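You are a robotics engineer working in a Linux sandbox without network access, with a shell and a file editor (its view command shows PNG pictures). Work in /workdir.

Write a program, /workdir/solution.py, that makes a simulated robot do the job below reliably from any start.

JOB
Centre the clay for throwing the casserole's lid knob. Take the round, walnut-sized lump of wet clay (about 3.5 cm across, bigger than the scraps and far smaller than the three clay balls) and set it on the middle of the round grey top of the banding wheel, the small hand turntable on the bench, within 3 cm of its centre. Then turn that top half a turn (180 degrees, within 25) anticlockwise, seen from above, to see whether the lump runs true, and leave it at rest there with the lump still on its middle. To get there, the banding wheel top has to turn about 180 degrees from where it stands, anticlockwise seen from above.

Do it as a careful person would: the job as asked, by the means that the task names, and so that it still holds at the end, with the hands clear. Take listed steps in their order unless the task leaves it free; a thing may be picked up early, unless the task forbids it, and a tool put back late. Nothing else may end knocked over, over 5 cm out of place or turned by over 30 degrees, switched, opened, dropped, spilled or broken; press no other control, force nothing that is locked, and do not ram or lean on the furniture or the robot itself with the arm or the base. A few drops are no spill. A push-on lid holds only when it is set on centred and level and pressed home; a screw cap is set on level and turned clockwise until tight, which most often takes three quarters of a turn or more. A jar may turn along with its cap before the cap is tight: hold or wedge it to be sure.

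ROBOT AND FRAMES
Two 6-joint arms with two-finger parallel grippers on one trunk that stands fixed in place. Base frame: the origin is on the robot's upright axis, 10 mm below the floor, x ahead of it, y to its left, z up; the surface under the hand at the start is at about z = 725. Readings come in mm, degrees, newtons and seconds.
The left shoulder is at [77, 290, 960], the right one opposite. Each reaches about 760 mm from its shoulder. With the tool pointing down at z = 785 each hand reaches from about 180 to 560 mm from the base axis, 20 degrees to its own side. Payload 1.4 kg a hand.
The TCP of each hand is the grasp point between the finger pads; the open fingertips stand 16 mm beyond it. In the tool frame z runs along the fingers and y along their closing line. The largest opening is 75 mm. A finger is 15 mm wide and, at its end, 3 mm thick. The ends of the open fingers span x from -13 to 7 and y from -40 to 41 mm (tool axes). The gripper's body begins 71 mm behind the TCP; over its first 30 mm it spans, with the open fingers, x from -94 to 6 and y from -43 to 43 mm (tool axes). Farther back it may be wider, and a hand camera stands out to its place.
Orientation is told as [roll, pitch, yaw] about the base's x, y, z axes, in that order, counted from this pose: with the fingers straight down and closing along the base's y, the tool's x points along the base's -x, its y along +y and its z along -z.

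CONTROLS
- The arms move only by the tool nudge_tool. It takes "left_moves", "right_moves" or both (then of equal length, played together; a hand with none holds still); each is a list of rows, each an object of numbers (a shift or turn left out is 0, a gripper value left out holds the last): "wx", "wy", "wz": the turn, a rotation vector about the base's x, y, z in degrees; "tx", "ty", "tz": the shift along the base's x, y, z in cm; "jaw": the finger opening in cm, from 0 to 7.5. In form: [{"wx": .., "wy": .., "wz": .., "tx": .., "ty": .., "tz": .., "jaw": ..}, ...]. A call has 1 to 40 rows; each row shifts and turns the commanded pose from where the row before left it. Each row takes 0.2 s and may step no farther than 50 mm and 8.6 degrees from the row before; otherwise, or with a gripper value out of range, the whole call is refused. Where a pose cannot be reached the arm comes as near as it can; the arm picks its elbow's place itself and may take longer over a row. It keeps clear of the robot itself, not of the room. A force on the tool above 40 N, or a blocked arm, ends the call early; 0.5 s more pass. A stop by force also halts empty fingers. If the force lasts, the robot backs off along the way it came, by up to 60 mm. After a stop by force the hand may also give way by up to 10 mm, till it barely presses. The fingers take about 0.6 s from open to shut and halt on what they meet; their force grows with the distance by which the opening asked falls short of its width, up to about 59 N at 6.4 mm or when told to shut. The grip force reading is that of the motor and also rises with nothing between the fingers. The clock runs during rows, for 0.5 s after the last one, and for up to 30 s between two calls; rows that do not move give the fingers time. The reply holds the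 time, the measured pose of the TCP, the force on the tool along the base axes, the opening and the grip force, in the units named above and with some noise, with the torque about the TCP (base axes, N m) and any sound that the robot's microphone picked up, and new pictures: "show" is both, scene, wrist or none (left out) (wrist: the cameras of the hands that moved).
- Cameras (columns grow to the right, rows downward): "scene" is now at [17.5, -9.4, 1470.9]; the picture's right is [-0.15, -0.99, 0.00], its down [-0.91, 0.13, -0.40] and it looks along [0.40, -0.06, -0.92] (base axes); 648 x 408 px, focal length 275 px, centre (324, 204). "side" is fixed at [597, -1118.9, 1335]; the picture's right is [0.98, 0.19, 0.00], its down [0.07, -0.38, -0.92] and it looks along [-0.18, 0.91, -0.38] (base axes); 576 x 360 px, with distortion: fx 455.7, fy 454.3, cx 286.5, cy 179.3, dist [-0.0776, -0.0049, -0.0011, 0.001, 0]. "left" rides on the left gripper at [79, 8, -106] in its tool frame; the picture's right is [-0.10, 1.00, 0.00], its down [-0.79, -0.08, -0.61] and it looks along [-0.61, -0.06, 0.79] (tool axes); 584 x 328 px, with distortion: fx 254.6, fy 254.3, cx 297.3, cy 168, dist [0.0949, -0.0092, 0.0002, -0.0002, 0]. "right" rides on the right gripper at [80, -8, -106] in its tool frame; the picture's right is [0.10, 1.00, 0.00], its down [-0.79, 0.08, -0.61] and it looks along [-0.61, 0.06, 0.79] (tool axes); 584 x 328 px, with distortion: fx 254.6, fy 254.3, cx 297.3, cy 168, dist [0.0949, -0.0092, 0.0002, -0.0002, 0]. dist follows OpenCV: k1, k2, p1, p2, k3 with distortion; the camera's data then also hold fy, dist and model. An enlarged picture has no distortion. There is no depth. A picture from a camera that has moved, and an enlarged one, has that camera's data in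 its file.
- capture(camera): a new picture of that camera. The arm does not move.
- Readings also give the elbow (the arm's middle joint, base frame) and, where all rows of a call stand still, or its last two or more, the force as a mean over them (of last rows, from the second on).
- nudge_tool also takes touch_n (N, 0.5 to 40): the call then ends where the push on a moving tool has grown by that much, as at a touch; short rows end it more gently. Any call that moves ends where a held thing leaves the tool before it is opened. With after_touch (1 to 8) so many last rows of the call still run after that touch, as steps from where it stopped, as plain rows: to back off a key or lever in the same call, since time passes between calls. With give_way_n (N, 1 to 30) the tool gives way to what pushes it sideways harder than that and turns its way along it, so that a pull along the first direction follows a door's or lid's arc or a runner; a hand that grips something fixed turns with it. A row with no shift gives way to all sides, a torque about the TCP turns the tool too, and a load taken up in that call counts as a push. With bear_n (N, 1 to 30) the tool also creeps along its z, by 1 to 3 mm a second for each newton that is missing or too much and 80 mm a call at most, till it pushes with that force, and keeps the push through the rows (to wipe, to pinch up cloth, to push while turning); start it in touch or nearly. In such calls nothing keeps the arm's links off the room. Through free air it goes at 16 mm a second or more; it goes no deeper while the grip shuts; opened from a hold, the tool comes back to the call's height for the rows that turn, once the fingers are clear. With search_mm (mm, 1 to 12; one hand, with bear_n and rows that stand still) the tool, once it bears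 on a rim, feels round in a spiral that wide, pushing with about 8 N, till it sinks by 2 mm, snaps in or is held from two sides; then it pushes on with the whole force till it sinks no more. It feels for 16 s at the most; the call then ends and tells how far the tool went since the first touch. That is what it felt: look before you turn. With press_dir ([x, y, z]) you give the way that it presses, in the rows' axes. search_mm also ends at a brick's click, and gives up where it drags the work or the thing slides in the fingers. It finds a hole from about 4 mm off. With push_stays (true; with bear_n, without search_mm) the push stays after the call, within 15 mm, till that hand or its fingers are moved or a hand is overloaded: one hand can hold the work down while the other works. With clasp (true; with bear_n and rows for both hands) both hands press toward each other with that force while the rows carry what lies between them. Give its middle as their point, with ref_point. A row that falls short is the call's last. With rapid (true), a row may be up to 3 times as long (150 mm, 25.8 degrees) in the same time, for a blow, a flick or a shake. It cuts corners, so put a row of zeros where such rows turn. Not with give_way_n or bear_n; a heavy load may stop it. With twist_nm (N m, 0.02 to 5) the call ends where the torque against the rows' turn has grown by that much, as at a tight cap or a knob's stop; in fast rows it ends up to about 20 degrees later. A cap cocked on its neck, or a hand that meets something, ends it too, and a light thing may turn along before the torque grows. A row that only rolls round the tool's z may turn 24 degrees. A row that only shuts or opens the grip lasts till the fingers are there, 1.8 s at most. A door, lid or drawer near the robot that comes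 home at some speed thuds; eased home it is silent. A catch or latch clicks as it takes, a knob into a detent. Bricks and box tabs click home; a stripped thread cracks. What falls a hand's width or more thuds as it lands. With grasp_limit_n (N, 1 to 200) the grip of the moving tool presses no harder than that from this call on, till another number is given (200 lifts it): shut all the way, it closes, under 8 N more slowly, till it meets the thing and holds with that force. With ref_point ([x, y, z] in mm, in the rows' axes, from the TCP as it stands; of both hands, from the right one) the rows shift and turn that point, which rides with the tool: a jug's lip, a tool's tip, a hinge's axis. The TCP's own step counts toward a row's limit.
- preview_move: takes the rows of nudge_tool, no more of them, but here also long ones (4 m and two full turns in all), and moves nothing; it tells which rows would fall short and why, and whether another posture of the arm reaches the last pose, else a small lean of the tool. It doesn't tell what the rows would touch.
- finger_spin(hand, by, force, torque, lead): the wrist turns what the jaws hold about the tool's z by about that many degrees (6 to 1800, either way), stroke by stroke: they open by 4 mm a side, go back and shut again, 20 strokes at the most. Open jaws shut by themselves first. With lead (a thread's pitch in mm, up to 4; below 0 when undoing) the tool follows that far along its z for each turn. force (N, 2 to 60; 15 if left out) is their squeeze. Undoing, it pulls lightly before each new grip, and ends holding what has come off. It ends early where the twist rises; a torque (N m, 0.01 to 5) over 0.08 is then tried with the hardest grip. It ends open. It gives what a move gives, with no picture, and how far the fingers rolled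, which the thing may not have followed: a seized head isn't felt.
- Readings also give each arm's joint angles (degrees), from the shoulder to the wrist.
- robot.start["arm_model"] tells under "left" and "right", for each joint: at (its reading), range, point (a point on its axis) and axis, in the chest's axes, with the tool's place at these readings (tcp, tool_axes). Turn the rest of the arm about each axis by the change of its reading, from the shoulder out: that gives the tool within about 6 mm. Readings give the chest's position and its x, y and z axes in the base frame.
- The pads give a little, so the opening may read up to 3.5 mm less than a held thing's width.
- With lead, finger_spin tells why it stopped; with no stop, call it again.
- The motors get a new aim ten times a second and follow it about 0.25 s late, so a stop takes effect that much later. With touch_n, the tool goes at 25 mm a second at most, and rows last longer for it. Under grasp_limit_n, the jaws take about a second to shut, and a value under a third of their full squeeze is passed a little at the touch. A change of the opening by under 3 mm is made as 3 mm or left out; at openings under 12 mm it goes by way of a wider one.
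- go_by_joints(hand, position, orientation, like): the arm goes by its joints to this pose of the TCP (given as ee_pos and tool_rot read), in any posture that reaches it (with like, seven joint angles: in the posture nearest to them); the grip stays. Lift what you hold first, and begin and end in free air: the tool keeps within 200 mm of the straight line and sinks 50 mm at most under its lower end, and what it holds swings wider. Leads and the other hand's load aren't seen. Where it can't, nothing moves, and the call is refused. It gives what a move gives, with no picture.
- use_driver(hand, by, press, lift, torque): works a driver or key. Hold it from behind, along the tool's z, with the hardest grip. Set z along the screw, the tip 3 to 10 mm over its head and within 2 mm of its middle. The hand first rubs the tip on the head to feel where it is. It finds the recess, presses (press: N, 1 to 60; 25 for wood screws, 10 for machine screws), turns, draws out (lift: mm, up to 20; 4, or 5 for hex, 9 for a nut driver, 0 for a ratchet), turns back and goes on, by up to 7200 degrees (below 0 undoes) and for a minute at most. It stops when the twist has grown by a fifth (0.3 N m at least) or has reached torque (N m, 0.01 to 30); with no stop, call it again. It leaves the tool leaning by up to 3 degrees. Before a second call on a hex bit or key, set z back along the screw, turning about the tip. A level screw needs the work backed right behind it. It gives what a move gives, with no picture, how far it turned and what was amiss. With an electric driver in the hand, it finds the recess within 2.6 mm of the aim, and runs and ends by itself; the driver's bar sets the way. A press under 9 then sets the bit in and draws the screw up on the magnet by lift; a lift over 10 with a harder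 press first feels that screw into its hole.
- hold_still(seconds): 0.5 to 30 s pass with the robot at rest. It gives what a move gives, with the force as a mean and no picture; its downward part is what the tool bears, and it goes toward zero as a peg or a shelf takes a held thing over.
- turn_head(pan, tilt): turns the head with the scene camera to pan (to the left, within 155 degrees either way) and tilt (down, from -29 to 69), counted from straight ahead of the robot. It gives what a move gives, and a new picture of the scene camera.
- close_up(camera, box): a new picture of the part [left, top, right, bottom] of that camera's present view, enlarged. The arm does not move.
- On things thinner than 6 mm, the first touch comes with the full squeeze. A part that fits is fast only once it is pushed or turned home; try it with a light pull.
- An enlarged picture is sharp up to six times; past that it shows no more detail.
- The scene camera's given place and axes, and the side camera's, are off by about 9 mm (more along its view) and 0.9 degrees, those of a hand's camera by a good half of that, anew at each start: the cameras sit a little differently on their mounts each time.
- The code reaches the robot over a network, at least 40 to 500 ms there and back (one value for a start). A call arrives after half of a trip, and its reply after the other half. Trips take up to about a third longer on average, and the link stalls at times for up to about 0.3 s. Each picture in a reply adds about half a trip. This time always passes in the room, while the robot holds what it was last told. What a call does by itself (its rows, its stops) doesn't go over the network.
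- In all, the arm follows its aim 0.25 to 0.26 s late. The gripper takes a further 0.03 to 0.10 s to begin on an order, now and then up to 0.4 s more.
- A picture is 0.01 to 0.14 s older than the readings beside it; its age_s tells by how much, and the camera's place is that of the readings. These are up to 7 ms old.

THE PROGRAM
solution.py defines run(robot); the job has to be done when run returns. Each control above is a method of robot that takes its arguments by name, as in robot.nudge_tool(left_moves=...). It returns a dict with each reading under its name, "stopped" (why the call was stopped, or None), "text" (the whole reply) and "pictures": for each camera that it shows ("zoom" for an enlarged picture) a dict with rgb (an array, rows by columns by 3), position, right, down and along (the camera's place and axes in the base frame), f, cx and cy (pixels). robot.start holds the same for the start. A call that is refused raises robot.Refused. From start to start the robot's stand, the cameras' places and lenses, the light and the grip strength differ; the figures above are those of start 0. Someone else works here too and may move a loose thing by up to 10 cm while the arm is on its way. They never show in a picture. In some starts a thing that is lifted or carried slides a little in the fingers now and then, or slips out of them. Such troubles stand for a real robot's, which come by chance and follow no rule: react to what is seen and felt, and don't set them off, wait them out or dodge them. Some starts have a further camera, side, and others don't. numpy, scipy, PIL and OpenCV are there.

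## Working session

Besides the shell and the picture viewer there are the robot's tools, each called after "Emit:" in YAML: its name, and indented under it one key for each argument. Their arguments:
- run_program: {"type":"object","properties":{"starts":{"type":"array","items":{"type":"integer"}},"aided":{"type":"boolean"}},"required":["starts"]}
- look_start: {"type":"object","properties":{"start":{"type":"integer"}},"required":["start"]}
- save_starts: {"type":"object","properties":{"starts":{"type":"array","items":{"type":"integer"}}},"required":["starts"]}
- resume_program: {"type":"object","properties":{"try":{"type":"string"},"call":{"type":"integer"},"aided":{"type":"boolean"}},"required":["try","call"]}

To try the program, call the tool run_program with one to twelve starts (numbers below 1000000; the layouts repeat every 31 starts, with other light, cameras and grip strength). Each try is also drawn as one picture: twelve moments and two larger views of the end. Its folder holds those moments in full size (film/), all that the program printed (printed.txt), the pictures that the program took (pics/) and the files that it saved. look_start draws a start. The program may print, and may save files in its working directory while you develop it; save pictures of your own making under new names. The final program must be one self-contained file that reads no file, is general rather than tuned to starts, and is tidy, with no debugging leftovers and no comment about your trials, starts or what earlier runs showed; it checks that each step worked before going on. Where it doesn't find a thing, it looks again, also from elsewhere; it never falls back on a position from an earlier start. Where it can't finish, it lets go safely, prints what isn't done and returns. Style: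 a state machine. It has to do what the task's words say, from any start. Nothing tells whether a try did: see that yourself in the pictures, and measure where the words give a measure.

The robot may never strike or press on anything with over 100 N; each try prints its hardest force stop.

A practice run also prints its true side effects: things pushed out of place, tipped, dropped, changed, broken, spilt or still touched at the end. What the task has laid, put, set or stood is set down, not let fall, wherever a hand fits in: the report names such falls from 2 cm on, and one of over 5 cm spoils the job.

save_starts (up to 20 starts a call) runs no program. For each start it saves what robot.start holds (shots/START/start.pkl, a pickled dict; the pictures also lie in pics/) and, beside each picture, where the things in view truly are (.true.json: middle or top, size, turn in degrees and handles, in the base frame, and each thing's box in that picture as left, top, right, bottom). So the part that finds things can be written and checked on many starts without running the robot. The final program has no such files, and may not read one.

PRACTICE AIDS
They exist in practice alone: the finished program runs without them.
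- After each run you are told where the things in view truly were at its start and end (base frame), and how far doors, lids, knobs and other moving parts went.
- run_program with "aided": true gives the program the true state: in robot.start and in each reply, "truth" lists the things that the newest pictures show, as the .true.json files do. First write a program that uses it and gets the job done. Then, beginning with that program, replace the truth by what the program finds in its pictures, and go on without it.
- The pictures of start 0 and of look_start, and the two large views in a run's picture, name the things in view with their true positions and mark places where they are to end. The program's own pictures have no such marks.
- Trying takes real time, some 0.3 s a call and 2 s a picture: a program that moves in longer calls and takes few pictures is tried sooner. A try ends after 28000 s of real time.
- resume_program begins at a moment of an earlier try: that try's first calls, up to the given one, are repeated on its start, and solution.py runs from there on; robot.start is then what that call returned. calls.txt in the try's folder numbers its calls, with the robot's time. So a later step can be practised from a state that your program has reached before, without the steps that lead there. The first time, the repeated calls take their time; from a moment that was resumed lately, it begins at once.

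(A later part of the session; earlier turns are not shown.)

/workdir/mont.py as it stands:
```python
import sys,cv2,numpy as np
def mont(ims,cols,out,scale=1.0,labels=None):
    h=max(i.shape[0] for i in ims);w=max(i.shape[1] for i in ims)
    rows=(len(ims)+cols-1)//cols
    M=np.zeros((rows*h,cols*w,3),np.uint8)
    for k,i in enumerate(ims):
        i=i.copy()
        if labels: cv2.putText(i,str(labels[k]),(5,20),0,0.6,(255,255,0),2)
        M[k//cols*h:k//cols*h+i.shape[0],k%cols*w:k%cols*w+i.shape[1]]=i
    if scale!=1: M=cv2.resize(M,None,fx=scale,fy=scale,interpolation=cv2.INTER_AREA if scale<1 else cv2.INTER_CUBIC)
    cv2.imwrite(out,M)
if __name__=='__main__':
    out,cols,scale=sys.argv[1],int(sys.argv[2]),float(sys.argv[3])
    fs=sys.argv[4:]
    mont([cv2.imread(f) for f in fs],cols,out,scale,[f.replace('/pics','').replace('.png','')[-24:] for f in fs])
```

Emit:
run_program:
  starts: [1,2,3,4,5,6,7,8,11,13,17,19]
  aided: true

```text
start 1: the program ran to its end; ended at 86 s after 65 calls; force stops 0; side effects: none; picture: runs/004_start1/film.png
truly, at the start (base frame, mm): small clay lump middle [601.0, 271.0, 729.0]; banding wheel top [398.0, -127.0, 797.0], turned 176.0 degrees; banding wheel top middle [398.0, -127.0, 788.0], turned to -0.0 degrees (shut 0.0, open 360.0); banding wheel middle [398.0, -127.0, 741.0], turned 176.0 degrees; muddy round sponge middle [481.0, 302.0, 727.0]; wet clay dab middle [441.0, 368.0, 729.0]; pointed wooden rib middle [548.0, 245.0, 719.0], turned -84.0 degrees; middle-sized clay ball middle [549.0, 80.0, 747.0]; top bench drawer middle [397.0, -60.0, 575.0], slid to 0.0 (shut 0.0, open 360.0); square wooden rib middle [618.0, 364.0, 718.0], turned -84.0 degrees; dry clay scrap middle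 [646.0, 313.0, 722.0], turned 15.0 degrees; dry clay scrap middle [659.0, 298.0, 720.0], turned -60.0 degrees
truly, at the end (base frame, mm): small clay lump middle [408.0, -116.0, 810.0]; banding wheel top [398.0, -127.0, 797.0], turned -6.0 degrees; banding wheel top middle [398.0, -127.0, 788.0], turned to 178.0 degrees (shut 0.0, open 360.0); wet clay dab middle [441.0, 368.0, 729.0]; dry clay scrap middle [306.0, -489.0, 718.0], turned -84.0 degrees; muddy round sponge middle [481.0, 302.0, 727.0]; dry clay scrap middle [355.0, -484.0, 721.0], turned -84.0 degrees; plaster block middle [377.0, -584.0, 733.0], turned -84.0 degrees; pointed wooden rib middle [546.0, 245.0, 719.0], turned -81.0 degrees; kitchen scale tare button middle [555.0, -494.0, 735.0], slid to -0.0 (shut 0.0, open 2.0); middle-sized clay ball middle [549.0, 80.0, 747.0]; square wooden rib middle [618.0, 364.0, 718.0], turned -84.0 degrees; muddy loop tool middle [404.0, -754.0, 723.0], turned -84.0 degrees; dry clay scrap middle [646.0, 313.0, 722.0], turned 15.0 degrees; wet clay scrap middle [655.0, 345.0, 721.0]; wet clay scrap middle [670.0, 319.0, 725.0]
truly, parts that move: banding wheel top turns from 0 (shut) to 360 (open) degrees: -0 at the start, -0 to 178 on the way, 178 at the end; top bench drawer slides from 0 (shut) to 360 (open) mm: 0 at the start, 0 to 0 on the way, 0 at the end; kitchen scale tare button slides from 0 (shut) to 2 (open) mm: -0 at the start, -0 to -0 on the way, -0 at the end; middle bench drawer slides from 0 (shut) to 360 (open) mm: 0 at the start, 0 to 0 on the way, 0 at the end

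start 2: the program ran to its end; ended at 68 s after 59 calls; force stops 0; side effects: none; picture: runs/004_start2/film.png
truly, at the start (base frame, mm): small clay lump middle [657.0, 264.0, 736.0]; banding wheel top [423.0, -117.0, 803.0], turned 171.0 degrees; banding wheel top middle [423.0, -117.0, 795.0], turned to -0.0 degrees (shut 0.0, open 360.0); banding wheel middle [423.0, -117.0, 747.0], turned 171.0 degrees; muddy round sponge middle [540.0, 304.0, 734.0]; middle-sized clay ball middle [590.0, 78.0, 753.0]; wet clay dab middle [505.0, 373.0, 735.0]; pointed wooden rib middle [602.0, 242.0, 725.0], turned -88.0 degrees; small clay ball middle [708.0, 55.0, 750.0]; dry clay scrap middle [706.0, 302.0, 729.0], turned 11.0 degrees; square wooden rib middle [682.0, 355.0, 725.0], turned -89.0 degrees
truly, at the end (base frame, mm): small clay lump middle [424.0, -101.0, 817.0]; banding wheel top [423.0, -117.0, 803.0], turned 26.0 degrees; banding wheel top middle [423.0, -117.0, 795.0], turned to 214.5 degrees (shut 0.0, open 360.0); wet clay dab middle [505.0, 373.0, 735.0]; dry clay scrap middle [302.0, -470.0, 724.0], turned -89.0 degrees; dry clay scrap middle [352.0, -469.0, 728.0], turned -89.0 degrees; plaster block middle [365.0, -570.0, 739.0], turned -89.0 degrees; muddy round sponge middle [540.0, 304.0, 734.0]; pointed wooden rib middle [601.0, 242.0, 725.0], turned -88.0 degrees; kitchen scale tare button middle [550.0, -495.0, 742.0], slid to -0.0 (shut 0.0, open 2.0); muddy loop tool middle [379.0, -743.0, 730.0], turned -89.0 degrees; middle-sized clay ball middle [590.0, 78.0, 753.0]; square wooden rib middle [682.0, 355.0, 725.0], turned -89.0 degrees; kitchen scale middle [631.0, -432.0, 731.0], turned -85.0 degrees;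 dry clay scrap middle [706.0, 302.0, 729.0], turned 11.0 degrees
truly, parts that move: banding wheel top turns from 0 (shut) to 360 (open) degrees: -0 at the start, -0 to 214.5 on the way, 214.5 at the end; kitchen scale tare button slides from 0 (shut) to 2 (open) mm: -0 at the start, -0 to -0 on the way, -0 at the end; top bench drawer slides from 0 (shut) to 360 (open) mm: 0 at the start, 0 to 0 on the way, 0 at the end; middle bench drawer slides from 0 (shut) to 360 (open) mm: 0 at the start, 0 to 0 on the way, 0 at the end

start 3: the program ran to its end; ended at 77 s after 78 calls; force stops 0; side effects: none; picture: runs/004_start3/film.png
truly, at the start (base frame, mm): small clay lump middle [684.0, 176.0, 738.0]; banding wheel top [432.0, -193.0, 805.0], turned 169.0 degrees; banding wheel top middle [432.0, -193.0, 797.0], turned to -0.0 degrees (shut 0.0, open 360.0); banding wheel middle [432.0, -193.0, 749.0], turned 169.0 degrees; muddy round sponge middle [569.0, 222.0, 736.0]; wet clay dab middle [538.0, 293.0, 737.0]; middle-sized clay ball middle [608.0, -6.0, 755.0]; pointed wooden rib middle [628.0, 157.0, 727.0], turned -91.0 degrees; top bench drawer middle [439.0, -126.0, 584.0], slid to 0.0 (shut 0.0, open 360.0)
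truly, at the end (base frame, mm): small clay lump middle [422.0, -197.0, 819.0]; banding wheel top [432.0, -193.0, 805.0], turned -33.0 degrees; banding wheel top middle [432.0, -193.0, 797.0], turned to 158.5 degrees (shut 0.0, open 360.0); dry clay scrap middle [293.0, -540.0, 726.0], turned -91.0 degrees; dry clay scrap middle [343.0, -541.0, 730.0], turned -91.0 degrees; plaster block middle [352.0, -642.0, 741.0], turned -91.0 degrees; wet clay dab middle [538.0, 293.0, 737.0]; muddy round sponge middle [569.0, 222.0, 736.0]; kitchen scale tare button middle [541.0, -576.0, 743.0], slid to -0.0 (shut 0.0, open 2.0); banding wheel middle [432.0, -193.0, 749.0], turned 169.0 degrees; pointed wooden rib middle [622.0, 156.0, 727.0], turned -84.0 degrees; muddy loop tool middle [357.0, -815.0, 732.0], turned -91.0 degrees; kitchen scale middle [624.0, -517.0, 733.0], turned -87.0 degrees
truly, parts that move: banding wheel top turns from 0 (shut) to 360 (open) degrees: -0 at the start, -23.8 to 158.5 on the way, 158.5 at the end; top bench drawer slides from 0 (shut) to 360 (open) mm: 0 at the start, 0 to 0 on the way, 0 at the end; kitchen scale tare button slides from 0 (shut) to 2 (open) mm: -0 at the start, -0 to -0 on the way, -0 at the end; middle bench drawer slides from 0 (shut) to 360 (open) mm: 0 at the start, 0 to 0 on the way, 0 at the end

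start 4: the program ran to its end; ended at 76 s after 65 calls; force stops 0; side effects: none; picture: runs/004_start4/film.png
truly, at the start (base frame, mm): small clay lump middle [599.0, 278.0, 730.0]; banding wheel top [395.0, -120.0, 798.0], turned 176.0 degrees; banding wheel top middle [395.0, -120.0, 789.0], turned to -0.0 degrees (shut 0.0, open 360.0); banding wheel middle [395.0, -120.0, 742.0], turned 176.0 degrees; middle-sized clay ball middle [547.0, 87.0, 748.0]; muddy round sponge middle [479.0, 309.0, 728.0]; wet clay dab middle [439.0, 376.0, 730.0]; pointed wooden rib middle [546.0, 252.0, 720.0], turned -84.0 degrees
truly, at the end (base frame, mm): small clay lump middle [398.0, -107.0, 811.0]; banding wheel top [395.0, -120.0, 798.0], turned 14.0 degrees; banding wheel top middle [395.0, -120.0, 789.0], turned to 198.2 degrees (shut 0.0, open 360.0); wet clay dab middle [439.0, 376.0, 730.0]; dry clay scrap middle [301.0, -481.0, 719.0], turned -84.0 degrees; dry clay scrap middle [351.0, -476.0, 722.0], turned -84.0 degrees; muddy round sponge middle [479.0, 309.0, 728.0]; plaster block middle [373.0, -576.0, 734.0], turned -84.0 degrees; pointed wooden rib middle [542.0, 251.0, 720.0], turned -79.0 degrees; kitchen scale tare button middle [551.0, -487.0, 736.0], slid to -0.0 (shut 0.0, open 2.0); middle-sized clay ball middle [547.0, 87.0, 748.0]; muddy loop tool middle [399.0, -747.0, 724.0], turned -84.0 degrees; square wooden rib middle [617.0, 370.0, 719.0], turned -84.0 degrees; dry clay scrap middle [645.0, 320.0, 723.0], turned 15.0 degrees; wet clay scrap middle [653.0, 352.0, 722.0]; wet clay scrap middle [668.0, 326.0, 726.0]
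truly, parts that move: banding wheel top turns from 0 (shut) to 360 (open) degrees: -0 at the start, -0 to 198.2 on the way, 198.2 at the end; kitchen scale tare button slides from 0 (shut) to 2 (open) mm: -0 at the start, -0 to -0 on the way, -0 at the end; top bench drawer slides from 0 (shut) to 360 (open) mm: 0 at the start, 0 to 0 on the way, 0 at the end

start 5: the program ran to its end; ended at 73 s after 63 calls; force stops 0; side effects: none; picture: runs/004_start5/film.png
truly, at the start (base frame, mm): small clay lump middle [656.0, 193.0, 735.0]; banding wheel top [405.0, -176.0, 802.0], turned 169.0 degrees; banding wheel top middle [405.0, -176.0, 794.0], turned to -0.0 degrees (shut 0.0, open 360.0); banding wheel middle [405.0, -176.0, 746.0], turned 169.0 degrees; middle-sized clay ball middle [581.0, 11.0, 752.0]; muddy round sponge middle [541.0, 239.0, 733.0]; wet clay dab middle [510.0, 310.0, 734.0]; top bench drawer middle [413.0, -110.0, 581.0], slid to 0.0 (shut 0.0, open 360.0); pointed wooden rib middle [600.0, 174.0, 724.0], turned -91.0 degrees
truly, at the end (base frame, mm): small clay lump middle [399.0, -191.0, 816.0]; banding wheel top [405.0, -176.0, 802.0], turned 3.0 degrees; banding wheel top middle [405.0, -176.0, 794.0], turned to 194.3 degrees (shut 0.0, open 360.0); dry clay scrap middle [319.0, -525.0, 727.0], turned -91.0 degrees; dry clay scrap middle [269.0, -524.0, 723.0], turned -91.0 degrees; wet clay dab middle [510.0, 310.0, 734.0]; plaster block middle [328.0, -626.0, 738.0], turned -91.0 degrees; muddy round sponge middle [541.0, 239.0, 733.0]; kitchen scale tare button middle [516.0, -559.0, 741.0], slid to -0.0 (shut 0.0, open 2.0); pointed wooden rib middle [592.0, 173.0, 724.0], turned -82.0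 degrees; kitchen scale middle [599.0, -500.0, 730.0], turned -87.0 degrees; muddy loop tool middle [333.0, -799.0, 729.0], turned -91.0 degrees; banding wheel middle [405.0, -176.0, 746.0], turned 169.0 degrees; middle-sized clay ball middle [581.0, 11.0, 752.0]; square wooden rib middle [685.0, 283.0, 724.0], turned -91.0 degrees; dry clay crumb middle [542.0, 498.0, 649.0], turned -71.0 degrees
truly, parts that move: banding wheel top turns from 0 (shut) to 360 (open) degrees: -0 at the start, -0 to 194.3 on the way, 194.3 at the end; top bench drawer slides from 0 (shut) to 360 (open) mm: 0 at the start, 0 to 0 on the way, 0 at the end; kitchen scale tare button slides from 0 (shut) to 2 (open) mm: -0 at the start, -0 to -0 on the way, -0 at the end; middle bench drawer slides from 0 (shut) to 360 (open) mm: 0 at the start, 0 to 0 on the way, 0 at the end

start 6: the program ran to its end; ended at 98 s after 78 calls; force stops 0; side effects: none; picture: runs/004_start6/film.png
truly, at the start (base frame, mm): small clay lump middle [669.0, 141.0, 722.0]; banding wheel top [396.0, -212.0, 789.0], turned 165.0 degrees; banding wheel top middle [396.0, -212.0, 781.0], turned to -0.0 degrees (shut 0.0, open 360.0); banding wheel middle [396.0, -212.0, 734.0], turned 165.0 degrees; middle-sized clay ball middle [583.0, -36.0, 740.0]; muddy round sponge middle [558.0, 194.0, 720.0]; wet clay dab middle [531.0, 267.0, 721.0]
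truly, at the end (base frame, mm): small clay lump middle [392.0, -196.0, 803.0]; banding wheel top [396.0, -212.0, 789.0], turned 4.0 degrees; banding wheel top middle [396.0, -212.0, 781.0], turned to 198.4 degrees (shut 0.0, open 360.0); dry clay scrap middle [287.0, -554.0, 714.0], turned -95.0 degrees; dry clay scrap middle [237.0, -550.0, 711.0], turned -95.0 degrees; plaster block middle [290.0, -656.0, 726.0], turned -95.0 degrees; wet clay dab middle [531.0, 267.0, 721.0]; kitchen scale tare button middle [482.0, -602.0, 728.0], slid to -0.0 (shut 0.0, open 2.0); muddy round sponge middle [558.0, 194.0, 720.0]; kitchen scale middle [569.0, -548.0, 718.0], turned -91.0 degrees; banding wheel middle [396.0, -212.0, 734.0], turned 165.0 degrees; pointed wooden rib middle [611.0, 125.0, 712.0], turned -93.0 degrees; muddy loop tool middle [285.0, -829.0, 716.0], turned -95.0 degrees
truly, parts that move: banding wheel top turns from 0 (shut) to 360 (open) degrees: -0 at the start, -0 to 198.4 on the way, 198.4 at the end; kitchen scale tare button slides from 0 (shut) to 2 (open) mm: -0 at the start, -0 to -0 on the way, -0 at the end; top bench drawer slides from 0 (shut) to 360 (open) mm: 0 at the start, 0 to 0 on the way, 0 at the end; middle bench drawer slides from 0 (shut) to 360 (open) mm: 0 at the start, 0 to 0 on the way, 0 at the end

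start 7: the program ran to its end; ended at 68 s after 56 calls; force stops 0; side effects: none; picture: runs/004_start7/film.png
truly, at the start (base frame, mm): small clay lump middle [628.0, 225.0, 725.0]; banding wheel top [377.0, -145.0, 792.0], turned 169.0 degrees; banding wheel top middle [377.0, -145.0, 784.0], turned to -0.0 degrees (shut 0.0, open 360.0); banding wheel middle [377.0, -145.0, 736.0], turned 169.0 degrees; middle-sized clay ball middle [553.0, 42.0, 742.0]; muddy round sponge middle [513.0, 271.0, 722.0]; wet clay dab middle [482.0, 342.0, 724.0]; pointed wooden rib middle [572.0, 206.0, 714.0], turned -91.0 degrees
truly, at the end (base frame, mm): small clay lump middle [376.0, -148.0, 806.0]; banding wheel top [377.0, -145.0, 792.0], turned -8.0 degrees; banding wheel top middle [377.0, -145.0, 784.0], turned to 182.8 degrees (shut 0.0, open 360.0); wet clay dab middle [482.0, 342.0, 724.0]; muddy round sponge middle [513.0, 271.0, 722.0]; dry clay scrap middle [291.0, -493.0, 716.0], turned -91.0 degrees; dry clay scrap middle [241.0, -492.0, 713.0], turned -91.0 degrees; plaster block middle [300.0, -595.0, 728.0], turned -91.0 degrees; kitchen scale tare button middle [488.0, -528.0, 730.0], slid to -0.0 (shut 0.0, open 2.0); pointed wooden rib middle [568.0, 205.0, 714.0], turned -86.0 degrees; kitchen scale middle [571.0, -469.0, 720.0], turned -87.0 degrees; middle-sized clay ball middle [553.0, 42.0, 742.0]; muddy loop tool middle [306.0, -768.0, 718.0], turned -91.0 degrees; square wooden rib middle [657.0, 315.0, 713.0], turned -91.0 degrees; dry clay scrap middle [679.0, 261.0, 717.0], turned 8.0 degrees; wet clay scrap middle [691.0, 292.0, 716.0]
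truly, parts that move: banding wheel top turns from 0 (shut) to 360 (open) degrees: -0 at the start, -0 to 182.8 on the way, 182.8 at the end; kitchen scale tare button slides from 0 (shut) to 2 (open) mm: -0 at the start, -0 to -0 on the way, -0 at the end; top bench drawer slides from 0 (shut) to 360 (open) mm: 0 at the start, 0 to 0 on the way, 0 at the end

start 8: the program ran to its end; ended at 93 s after 75 calls; force stops 0; side effects: none; picture: runs/004_start8/film.png
truly, at the start (base frame, mm): small clay lump middle [705.0, 196.0, 734.0]; banding wheel top [440.0, -163.0, 802.0], turned 167.0 degrees; banding wheel top middle [440.0, -163.0, 793.0], turned to -0.0 degrees (shut 0.0, open 360.0); banding wheel middle [440.0, -163.0, 746.0], turned 167.0 degrees; muddy round sponge middle [592.0, 247.0, 732.0]; wet clay dab middle [563.0, 319.0, 734.0]; middle-sized clay ball middle [623.0, 17.0, 752.0]; top bench drawer middle [450.0, -97.0, 580.0], slid to 0.0 (shut 0.0, open 360.0); pointed wooden rib middle [649.0, 179.0, 724.0], turned -93.0 degrees
truly, at the end (base frame, mm): small clay lump middle [434.0, -171.0, 815.0]; banding wheel top [440.0, -163.0, 802.0], turned -9.0 degrees; banding wheel top middle [440.0, -163.0, 793.0], turned to 184.1 degrees (shut 0.0, open 360.0); dry clay scrap middle [290.0, -505.0, 723.0], turned -93.0 degrees; dry clay scrap middle [340.0, -508.0, 726.0], turned -93.0 degrees; plaster block middle [345.0, -610.0, 738.0], turned -93.0 degrees; wet clay dab middle [563.0, 319.0, 734.0]; kitchen scale tare button middle [536.0, -550.0, 740.0], slid to -0.0 (shut 0.0, open 2.0); muddy round sponge middle [592.0, 247.0, 732.0]; muddy loop tool middle [344.0, -783.0, 728.0], turned -93.0 degrees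; kitchen scale middle [621.0, -494.0, 730.0], turned -89.0 degrees; pointed wooden rib middle [646.0, 179.0, 724.0], turned -90.0 degrees; banding wheel middle [440.0, -163.0, 746.0], turned 167.0 degrees
truly, parts that move: banding wheel top turns from 0 (shut) to 360 (open) degrees: -0 at the start, -4.2 to 184.1 on the way, 184.1 at the end; top bench drawer slides from 0 (shut) to 360 (open) mm: 0 at the start, 0 to 0 on the way, 0 at the end; kitchen scale tare button slides from 0 (shut) to 2 (open) mm: -0 at the start, -0 to -0 on the way, -0 at the end; middle bench drawer slides from 0 (shut) to 360 (open) mm: 0 at the start, 0 to 0 on the way, 0 at the end

start 11: the program ran to its end; ended at 76 s after 74 calls; force stops 0; side effects: none; picture: runs/004_start11/film.png
truly, at the start (base frame, mm): small clay lump middle [680.0, 165.0, 725.0]; banding wheel top [415.0, -195.0, 792.0], turned 167.0 degrees; banding wheel top middle [415.0, -195.0, 784.0], turned to -0.0 degrees (shut 0.0, open 360.0); banding wheel middle [415.0, -195.0, 736.0], turned 167.0 degrees; middle-sized clay ball middle [598.0, -14.0, 742.0]; muddy round sponge middle [567.0, 216.0, 723.0]; wet clay dab middle [538.0, 287.0, 724.0]; top bench drawer middle [425.0, -128.0, 571.0], slid to 0.0 (shut 0.0, open 360.0); pointed wooden rib middle [623.0, 148.0, 714.0], turned -93.0 degrees; small clay ball middle [714.0, -46.0, 739.0]
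truly, at the end (base frame, mm): small clay lump middle [410.0, -201.0, 806.0]; banding wheel top [415.0, -195.0, 792.0], turned -12.0 degrees; banding wheel top middle [415.0, -195.0, 784.0], turned to 181.1 degrees (shut 0.0, open 360.0); dry clay scrap middle [315.0, -539.0, 717.0], turned -93.0 degrees; dry clay scrap middle [265.0, -537.0, 713.0], turned -93.0 degrees; plaster block middle [320.0, -641.0, 728.0], turned -93.0 degrees; wet clay dab middle [538.0, 287.0, 724.0]; muddy round sponge middle [567.0, 216.0, 723.0]; kitchen scale tare button middle [511.0, -582.0, 730.0], slid to -0.0 (shut 0.0, open 2.0); kitchen scale middle [596.0, -526.0, 720.0], turned -89.0 degrees; banding wheel middle [415.0, -195.0, 736.0], turned 167.0 degrees; pointed wooden rib middle [621.0, 148.0, 714.0], turned -91.0 degrees; muddy loop tool middle [319.0, -814.0, 719.0], turned -93.0 degrees
truly, parts that move: banding wheel top turns from 0 (shut) to 360 (open) degrees: -0 at the start, -10.7 to 181.1 on the way, 181.1 at the end; top bench drawer slides from 0 (shut) to 360 (open) mm: 0 at the start, 0 to 0 on the way, 0 at the end; kitchen scale tare button slides from 0 (shut) to 2 (open) mm: -0 at the start, -0 to -0 on the way, -0 at the end; middle bench drawer slides from 0 (shut) to 360 (open) mm: 0 at the start, 0 to 0 on the way, 0 at the end

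start 13: the program ran to its end; ended at 83 s after 70 calls; force stops 0; side effects: none; picture: runs/004_start13/film.png
truly, at the start (base frame, mm): small clay lump middle [646.0, 244.0, 723.0]; banding wheel top [402.0, -131.0, 791.0], turned 170.0 degrees; banding wheel top middle [402.0, -131.0, 782.0], turned to -0.0 degrees (shut 0.0, open 360.0); banding wheel middle [402.0, -131.0, 735.0], turned 170.0 degrees; muddy round sponge middle [530.0, 287.0, 721.0]; wet clay dab middle [497.0, 357.0, 723.0]; pointed wooden rib middle [590.0, 223.0, 713.0], turned -90.0 degrees; middle-sized clay ball middle [575.0, 60.0, 741.0]; square wooden rib middle [673.0, 334.0, 712.0], turned -90.0 degrees; top bench drawer middle [408.0, -64.0, 569.0], slid to 0.0 (shut 0.0, open 360.0); dry clay scrap middle [695.0, 281.0, 716.0], turned 9.0 degrees
truly, at the end (base frame, mm): small clay lump middle [401.0, -134.0, 804.0]; banding wheel top [402.0, -131.0, 791.0], turned 30.0 degrees; banding wheel top middle [402.0, -131.0, 782.0], turned to 219.9 degrees (shut 0.0, open 360.0); dry clay scrap middle [323.0, -481.0, 715.0], turned -90.0 degrees; dry clay scrap middle [273.0, -481.0, 712.0], turned -90.0 degrees; plaster block middle [334.0, -583.0, 727.0], turned -90.0 degrees; wet clay dab middle [497.0, 357.0, 723.0]; muddy round sponge middle [530.0, 287.0, 721.0]; kitchen scale tare button middle [521.0, -512.0, 729.0], slid to -0.0 (shut 0.0, open 2.0); pointed wooden rib middle [588.0, 224.0, 713.0], turned -86.0 degrees; muddy loop tool middle [344.0, -755.0, 717.0], turned -90.0 degrees; middle-sized clay ball middle [575.0, 60.0, 741.0]; kitchen scale middle [603.0, -451.0, 719.0], turned -86.0 degrees
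truly, parts that move: banding wheel top turns from 0 (shut) to 360 (open) degrees: -0 at the start, -0 to 219.9 on the way, 219.9 at the end; top bench drawer slides from 0 (shut) to 360 (open) mm: 0 at the start, 0 to 0 on the way, 0 at the end; kitchen scale tare button slides from 0 (shut) to 2 (open) mm: -0 at the start, -0 to -0 on the way, -0 at the end

start 17: the program ran to its end; ended at 84 s after 59 calls; force stops 0; side effects: none; picture: runs/004_start17/film.png
truly, at the start (base frame, mm): small clay lump middle [643.0, 300.0, 734.0]; banding wheel top [436.0, -96.0, 802.0], turned 175.0 degrees; banding wheel top middle [436.0, -96.0, 793.0], turned to -0.0 degrees (shut 0.0, open 360.0); banding wheel middle [436.0, -96.0, 746.0], turned 175.0 degrees; muddy round sponge middle [524.0, 333.0, 732.0]; middle-sized clay ball middle [590.0, 110.0, 752.0]; wet clay dab middle [485.0, 399.0, 733.0]; pointed wooden rib middle [590.0, 275.0, 724.0], turned -85.0 degrees; top bench drawer middle [436.0, -29.0, 580.0], slid to 0.0 (shut 0.0, open 360.0); small clay ball middle [709.0, 96.0, 749.0]; dry clay scrap middle [690.0, 342.0, 727.0], turned 15.0 degrees; square wooden rib middle [662.0, 393.0, 723.0], turned -85.0 degrees
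truly, at the end (base frame, mm): small clay lump middle [436.0, -96.0, 815.0]; banding wheel top [436.0, -96.0, 802.0], turned 5.0 degrees; banding wheel top middle [436.0, -96.0, 793.0], turned to 189.9 degrees (shut 0.0, open 360.0); dry clay scrap middle [340.0, -456.0, 723.0], turned -85.0 degrees; dry clay scrap middle [390.0, -452.0, 726.0], turned -85.0 degrees; wet clay dab middle [485.0, 399.0, 733.0]; plaster block middle [410.0, -552.0, 738.0], turned -85.0 degrees; muddy round sponge middle [524.0, 333.0, 732.0]; pointed wooden rib middle [588.0, 274.0, 724.0], turned -81.0 degrees; muddy loop tool middle [436.0, -723.0, 728.0], turned -85.0 degrees; middle-sized clay ball middle [590.0, 110.0, 752.0]; kitchen scale tare button middle [590.0, -464.0, 740.0], slid to -0.0 (shut 0.0, open 2.0); square wooden rib middle [662.0, 393.0, 723.0], turned -85.0 degrees; dry clay scrap middle [690.0, 342.0, 727.0], turned 15.0 degrees
truly, parts that move: banding wheel top turns from 0 (shut) to 360 (open) degrees: -0 at the start, -0 to 189.9 on the way, 189.9 at the end; top bench drawer slides from 0 (shut) to 360 (open) mm: 0 at the start, 0 to 0 on the way, 0 at the end; kitchen scale tare button slides from 0 (shut) to 2 (open) mm: -0 at the start, -0 to -0 on the way, -0 at the end; middle bench drawer slides from 0 (shut) to 360 (open) mm: 0 at the start, 0 to 0 on the way, 0 at the end

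start 19: the program ran to its end; ended at 88 s after 74 calls; force stops 0; side effects: none; picture: runs/004_start19/film.png
truly, at the start (base frame, mm): small clay lump middle [650.0, 124.0, 731.0]; banding wheel top [366.0, -221.0, 798.0], turned 164.0 degrees; banding wheel top middle [366.0, -221.0, 790.0], turned to -0.0 degrees (shut 0.0, open 360.0); banding wheel middle [366.0, -221.0, 742.0], turned 164.0 degrees; muddy round sponge middle [539.0, 180.0, 729.0]; wet clay dab middle [514.0, 254.0, 730.0]; middle-sized clay ball middle [559.0, -51.0, 748.0]; pointed wooden rib middle [592.0, 110.0, 720.0], turned -96.0 degrees
truly, at the end (base frame, mm): small clay lump middle [362.0, -223.0, 812.0]; banding wheel top [366.0, -221.0, 798.0], turned 2.0 degrees; banding wheel top middle [366.0, -221.0, 790.0], turned to 198.1 degrees (shut 0.0, open 360.0); dry clay scrap middle [248.0, -560.0, 723.0], turned -96.0 degrees; dry clay scrap middle [199.0, -555.0, 719.0], turned -96.0 degrees; wet clay dab middle [514.0, 254.0, 730.0]; plaster block middle [248.0, -662.0, 734.0], turned -96.0 degrees; kitchen scale tare button middle [442.0, -613.0, 736.0], slid to -0.0 (shut 0.0, open 2.0); muddy round sponge middle [539.0, 180.0, 729.0]; kitchen scale middle [530.0, -561.0, 726.0], turned -92.0 degrees; banding wheel middle [366.0, -221.0, 742.0], turned 164.0 degrees; pointed wooden rib middle [602.0, 116.0, 720.0], turned -96.0 degrees; dry clay crumb middle [564.0, 438.0, 645.0], turned -76.0 degrees
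truly, parts that move: banding wheel top turns from 0 (shut) to 360 (open) degrees: -0 at the start, -0 to 198.1 on the way, 198.1 at the end; kitchen scale tare button slides from 0 (shut) to 2 (open) mm: -0 at the start, -0 to -0 on the way, -0 at the end; top bench drawer slides from 0 (shut) to 360 (open) mm: 0 at the start, 0 to 0 on the way, 0 at the end
```

```bash
cd /workdir; cat > ev.py <<'E'
import pickle,sys,glob,numpy as np
np.set_printoptions(precision=0,suppress=True,linewidth=200)
def tr(r,n,top=False):
    for t in r.get('truth',[]):
        if t['name']==n and ('top' in t)==top: return t
if __name__=='__main__':
  for d in sorted(glob.glob(f'runs/{sys.argv[1]}_*'),key=lambda x:int(x.split('start')[1])):
    log=pickle.load(open(d+'/log.pkl','rb'));L=None;A=0;out=[]
    for i,(tag,r) in enumerate(log):
        t=tr(r,'small clay lump');a=tr(r,'banding wheel top')
        if a: A=a['now']
        nxt=log[i+1][0] if i+1<len(log) else ''
        if t:
            c=np.array(t['centre'])
            if L is not None and np.linalg.norm(c-L)>5 and tag[0] in 'Vwm': out.append(f'MOVED@{tag} {c-L}')
            L=c
        if r.get('stopped'): out.append(f'STOP@{tag} {r["stopped"]} L{L} w{r["left_width"]}')
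        if tag in('grip','lW2'): out.append(f'{tag} L-tcp{L-r["left_ee_pos"]} w{r["left_width"]} lean{-r["left_tool_rot"][1]}')
        if tag in('set','after','press','turn') and nxt!=tag: out.append(f'{tag} A{A}')
    print(d[5:],'; '.join(out),'end',A)
E
python3 ev.py 004; grep -h '^[0-9]' runs/004_start1/dbg.txt | head -2;  grep -h '^press\|^turn' runs/004_start13/dbg.txt | tail -6
```

```text
004_start1 grip L-tcp[-1. -5. -4.] w31.3 lean18.5; lW2 L-tcp[-10. -14.  -6.] w31.3 lean17.9; set A-0.0; after A1.6; press A2.7; turn A174.9 end 178.0
004_start2 grip L-tcp[-0.  2. -4.] w33.9 lean27.1; lW2 L-tcp[-6. -8. -2.] w33.9 lean28.3; set A31.6; after A21.4; press A21.7; turn A186.8; MOVED@move [-7.  3.  0.] end 214.5
004_start3 grip L-tcp[-2.  8. -8.] w31.1 lean39.8; lW2 L-tcp[  2.  11. -12.] w31.1 lean39.2; set A-18.9; after A-23.7; press A-22.0; turn A146.0 end 158.5
004_start4 grip L-tcp[-2. -1. -8.] w33.7 lean18.5; lW2 L-tcp[-9. -8. -8.] w33.7 lean18.6; set A4.2; after A13.1; press A13.8; turn A191.9 end 198.2
004_start5 grip L-tcp[ -7.  -1. -16.] w33.0 lean31.5; lW2 L-tcp[  9.  13. -18.] w33.0 lean30.5; set A0.0; after A12.6; press A14.1; turn A185.2 end 194.3
004_start6 grip L-tcp[-0. -2. -6.] w33.1 lean36.1; lW2 L-tcp[ -5. -11.  -5.] w33.1 lean36.0; set A-0.0; after A-0.0; press A7.5; turn A172.2; MOVED@move [-7.  0.  0.] end 198.4
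004_start7 grip L-tcp[-1.  0. -7.] w33.3 lean21.2; lW2 L-tcp[ 3.  6. -8.] w33.3 lean22.8; set A0.6; after A0.6; press A2.1; turn A173.1 end 182.8
004_start8 grip L-tcp[-3. -1. -9.] w33.8 lean42.4; lW2 L-tcp[  2.   9. -12.] w33.8 lean42.4; set A-0.0; after A-4.2; press A-1.9; turn A168.7 end 184.1
004_start11 grip L-tcp[ -2.   6. -11.] w32.9 lean40.0; lW2 L-tcp[  3.  11. -17.] w32.9 lean39.4; set A-5.1; after A-1.7; press A-0.4; turn A172.8 end 181.1
004_start13 grip L-tcp[-5. -1. -5.] w34.2 lean27.8; lW2 L-tcp[-0.  6. -8.] w34.2 lean27.5; set A9.9; after A19.1; press A24.6; turn A188.2 end 219.9
004_start17 grip L-tcp[-1.  3. -9.] w33.9 lean24.4; lW2 L-tcp[  1.  -0. -12.] w33.9 lean24.9; set A-0.0; after A-0.0; press A0.5; turn A184.6 end 189.9
004_start19 grip L-tcp[-2. -1. -6.] w33.1 lean33.3; lW2 L-tcp[  3.   5. -11.] w33.1 lean33.5; set A4.6; after A8.1; press A11.1; turn A182.6 end 198.1
18 every row is in reach
18 every row is in reach
press 61.5 r cmd [ 435.2 -198.2  801. ] err [2.5 1.8 5.1] [-0.3 -0.8 -0.3] F [0.2, 0.1, 3.3] w 0.0 43.6 L [ 405. -129.  804.] A 19.1 
press 62.3 r cmd [ 435.2 -198.2  798. ] err [4.2 2.  7.3] [-0.1 -1.1 -0.3] F [0.1, 0.6, 2.1] w 0.0 43.4 L [ 405. -129.  804.] A 20.3 
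press 63.1 r cmd [ 435.2 -198.2  795. ] err [ 6.1  3.  10.2] [ 0.1 -1.5 -0.3] F [-0.3, 0.2, 4.7] w 0.0 43.0 L [ 405. -129.  804.] A 22.2 
press 63.9 r cmd [ 435.2 -198.2  792. ] err [ 8.2  4.1 13. ] [ 0.4 -2.  -0.3] F [-1.4, 0.4, 4.7] w 0.0 43.5 L [ 404. -128.  804.] A 24.6 
turn 70.5 r cmd [469.2 -97.8 792. ] err [ 1.2 -0.7 14.3] [ 0.5 -0.4  0.1] F [-7.5, -4.2, 4.1] w 0.0 43.1 L [ 400. -129.  804.] A 112.1 
turn 77.2 r cmd [368.8 -63.8 792. ] err [15.3 -1.8 14.6] [-0.  -2.8 -0.1] F [4.2, 0.7, 5.7] w 0.0 43.5 L [ 400. -133.  804.] A 188.2 
```

```bash
cd /workdir && cat > show.py <<'E'
import pickle,sys,glob,numpy as np,cv2
from mont import mont
run,starts,tags,cols,sc=sys.argv[1],sys.argv[2].split(','),sys.argv[3].split(','),int(sys.argv[4]),float(sys.argv[5])
ims=[];lab=[]
for s in starts:
    log=pickle.load(open(f'runs/{run}_start{s}/log.pkl','rb'))
    for tag,r in log:
        if tag in tags:
            for c in r['pictures'].values(): ims.append(c['rgb'][...,::-1]);lab.append(s+' '+tag)
mont(ims,cols,'v/a.png',sc,lab)
E
python3 show.py 004 3,6,17 sL3,wL0,wL1,wL2,wL3,side,lW0,lW1,lW2,sWh,rW0,sW1 6 0.5
```

```text
(no output)
```

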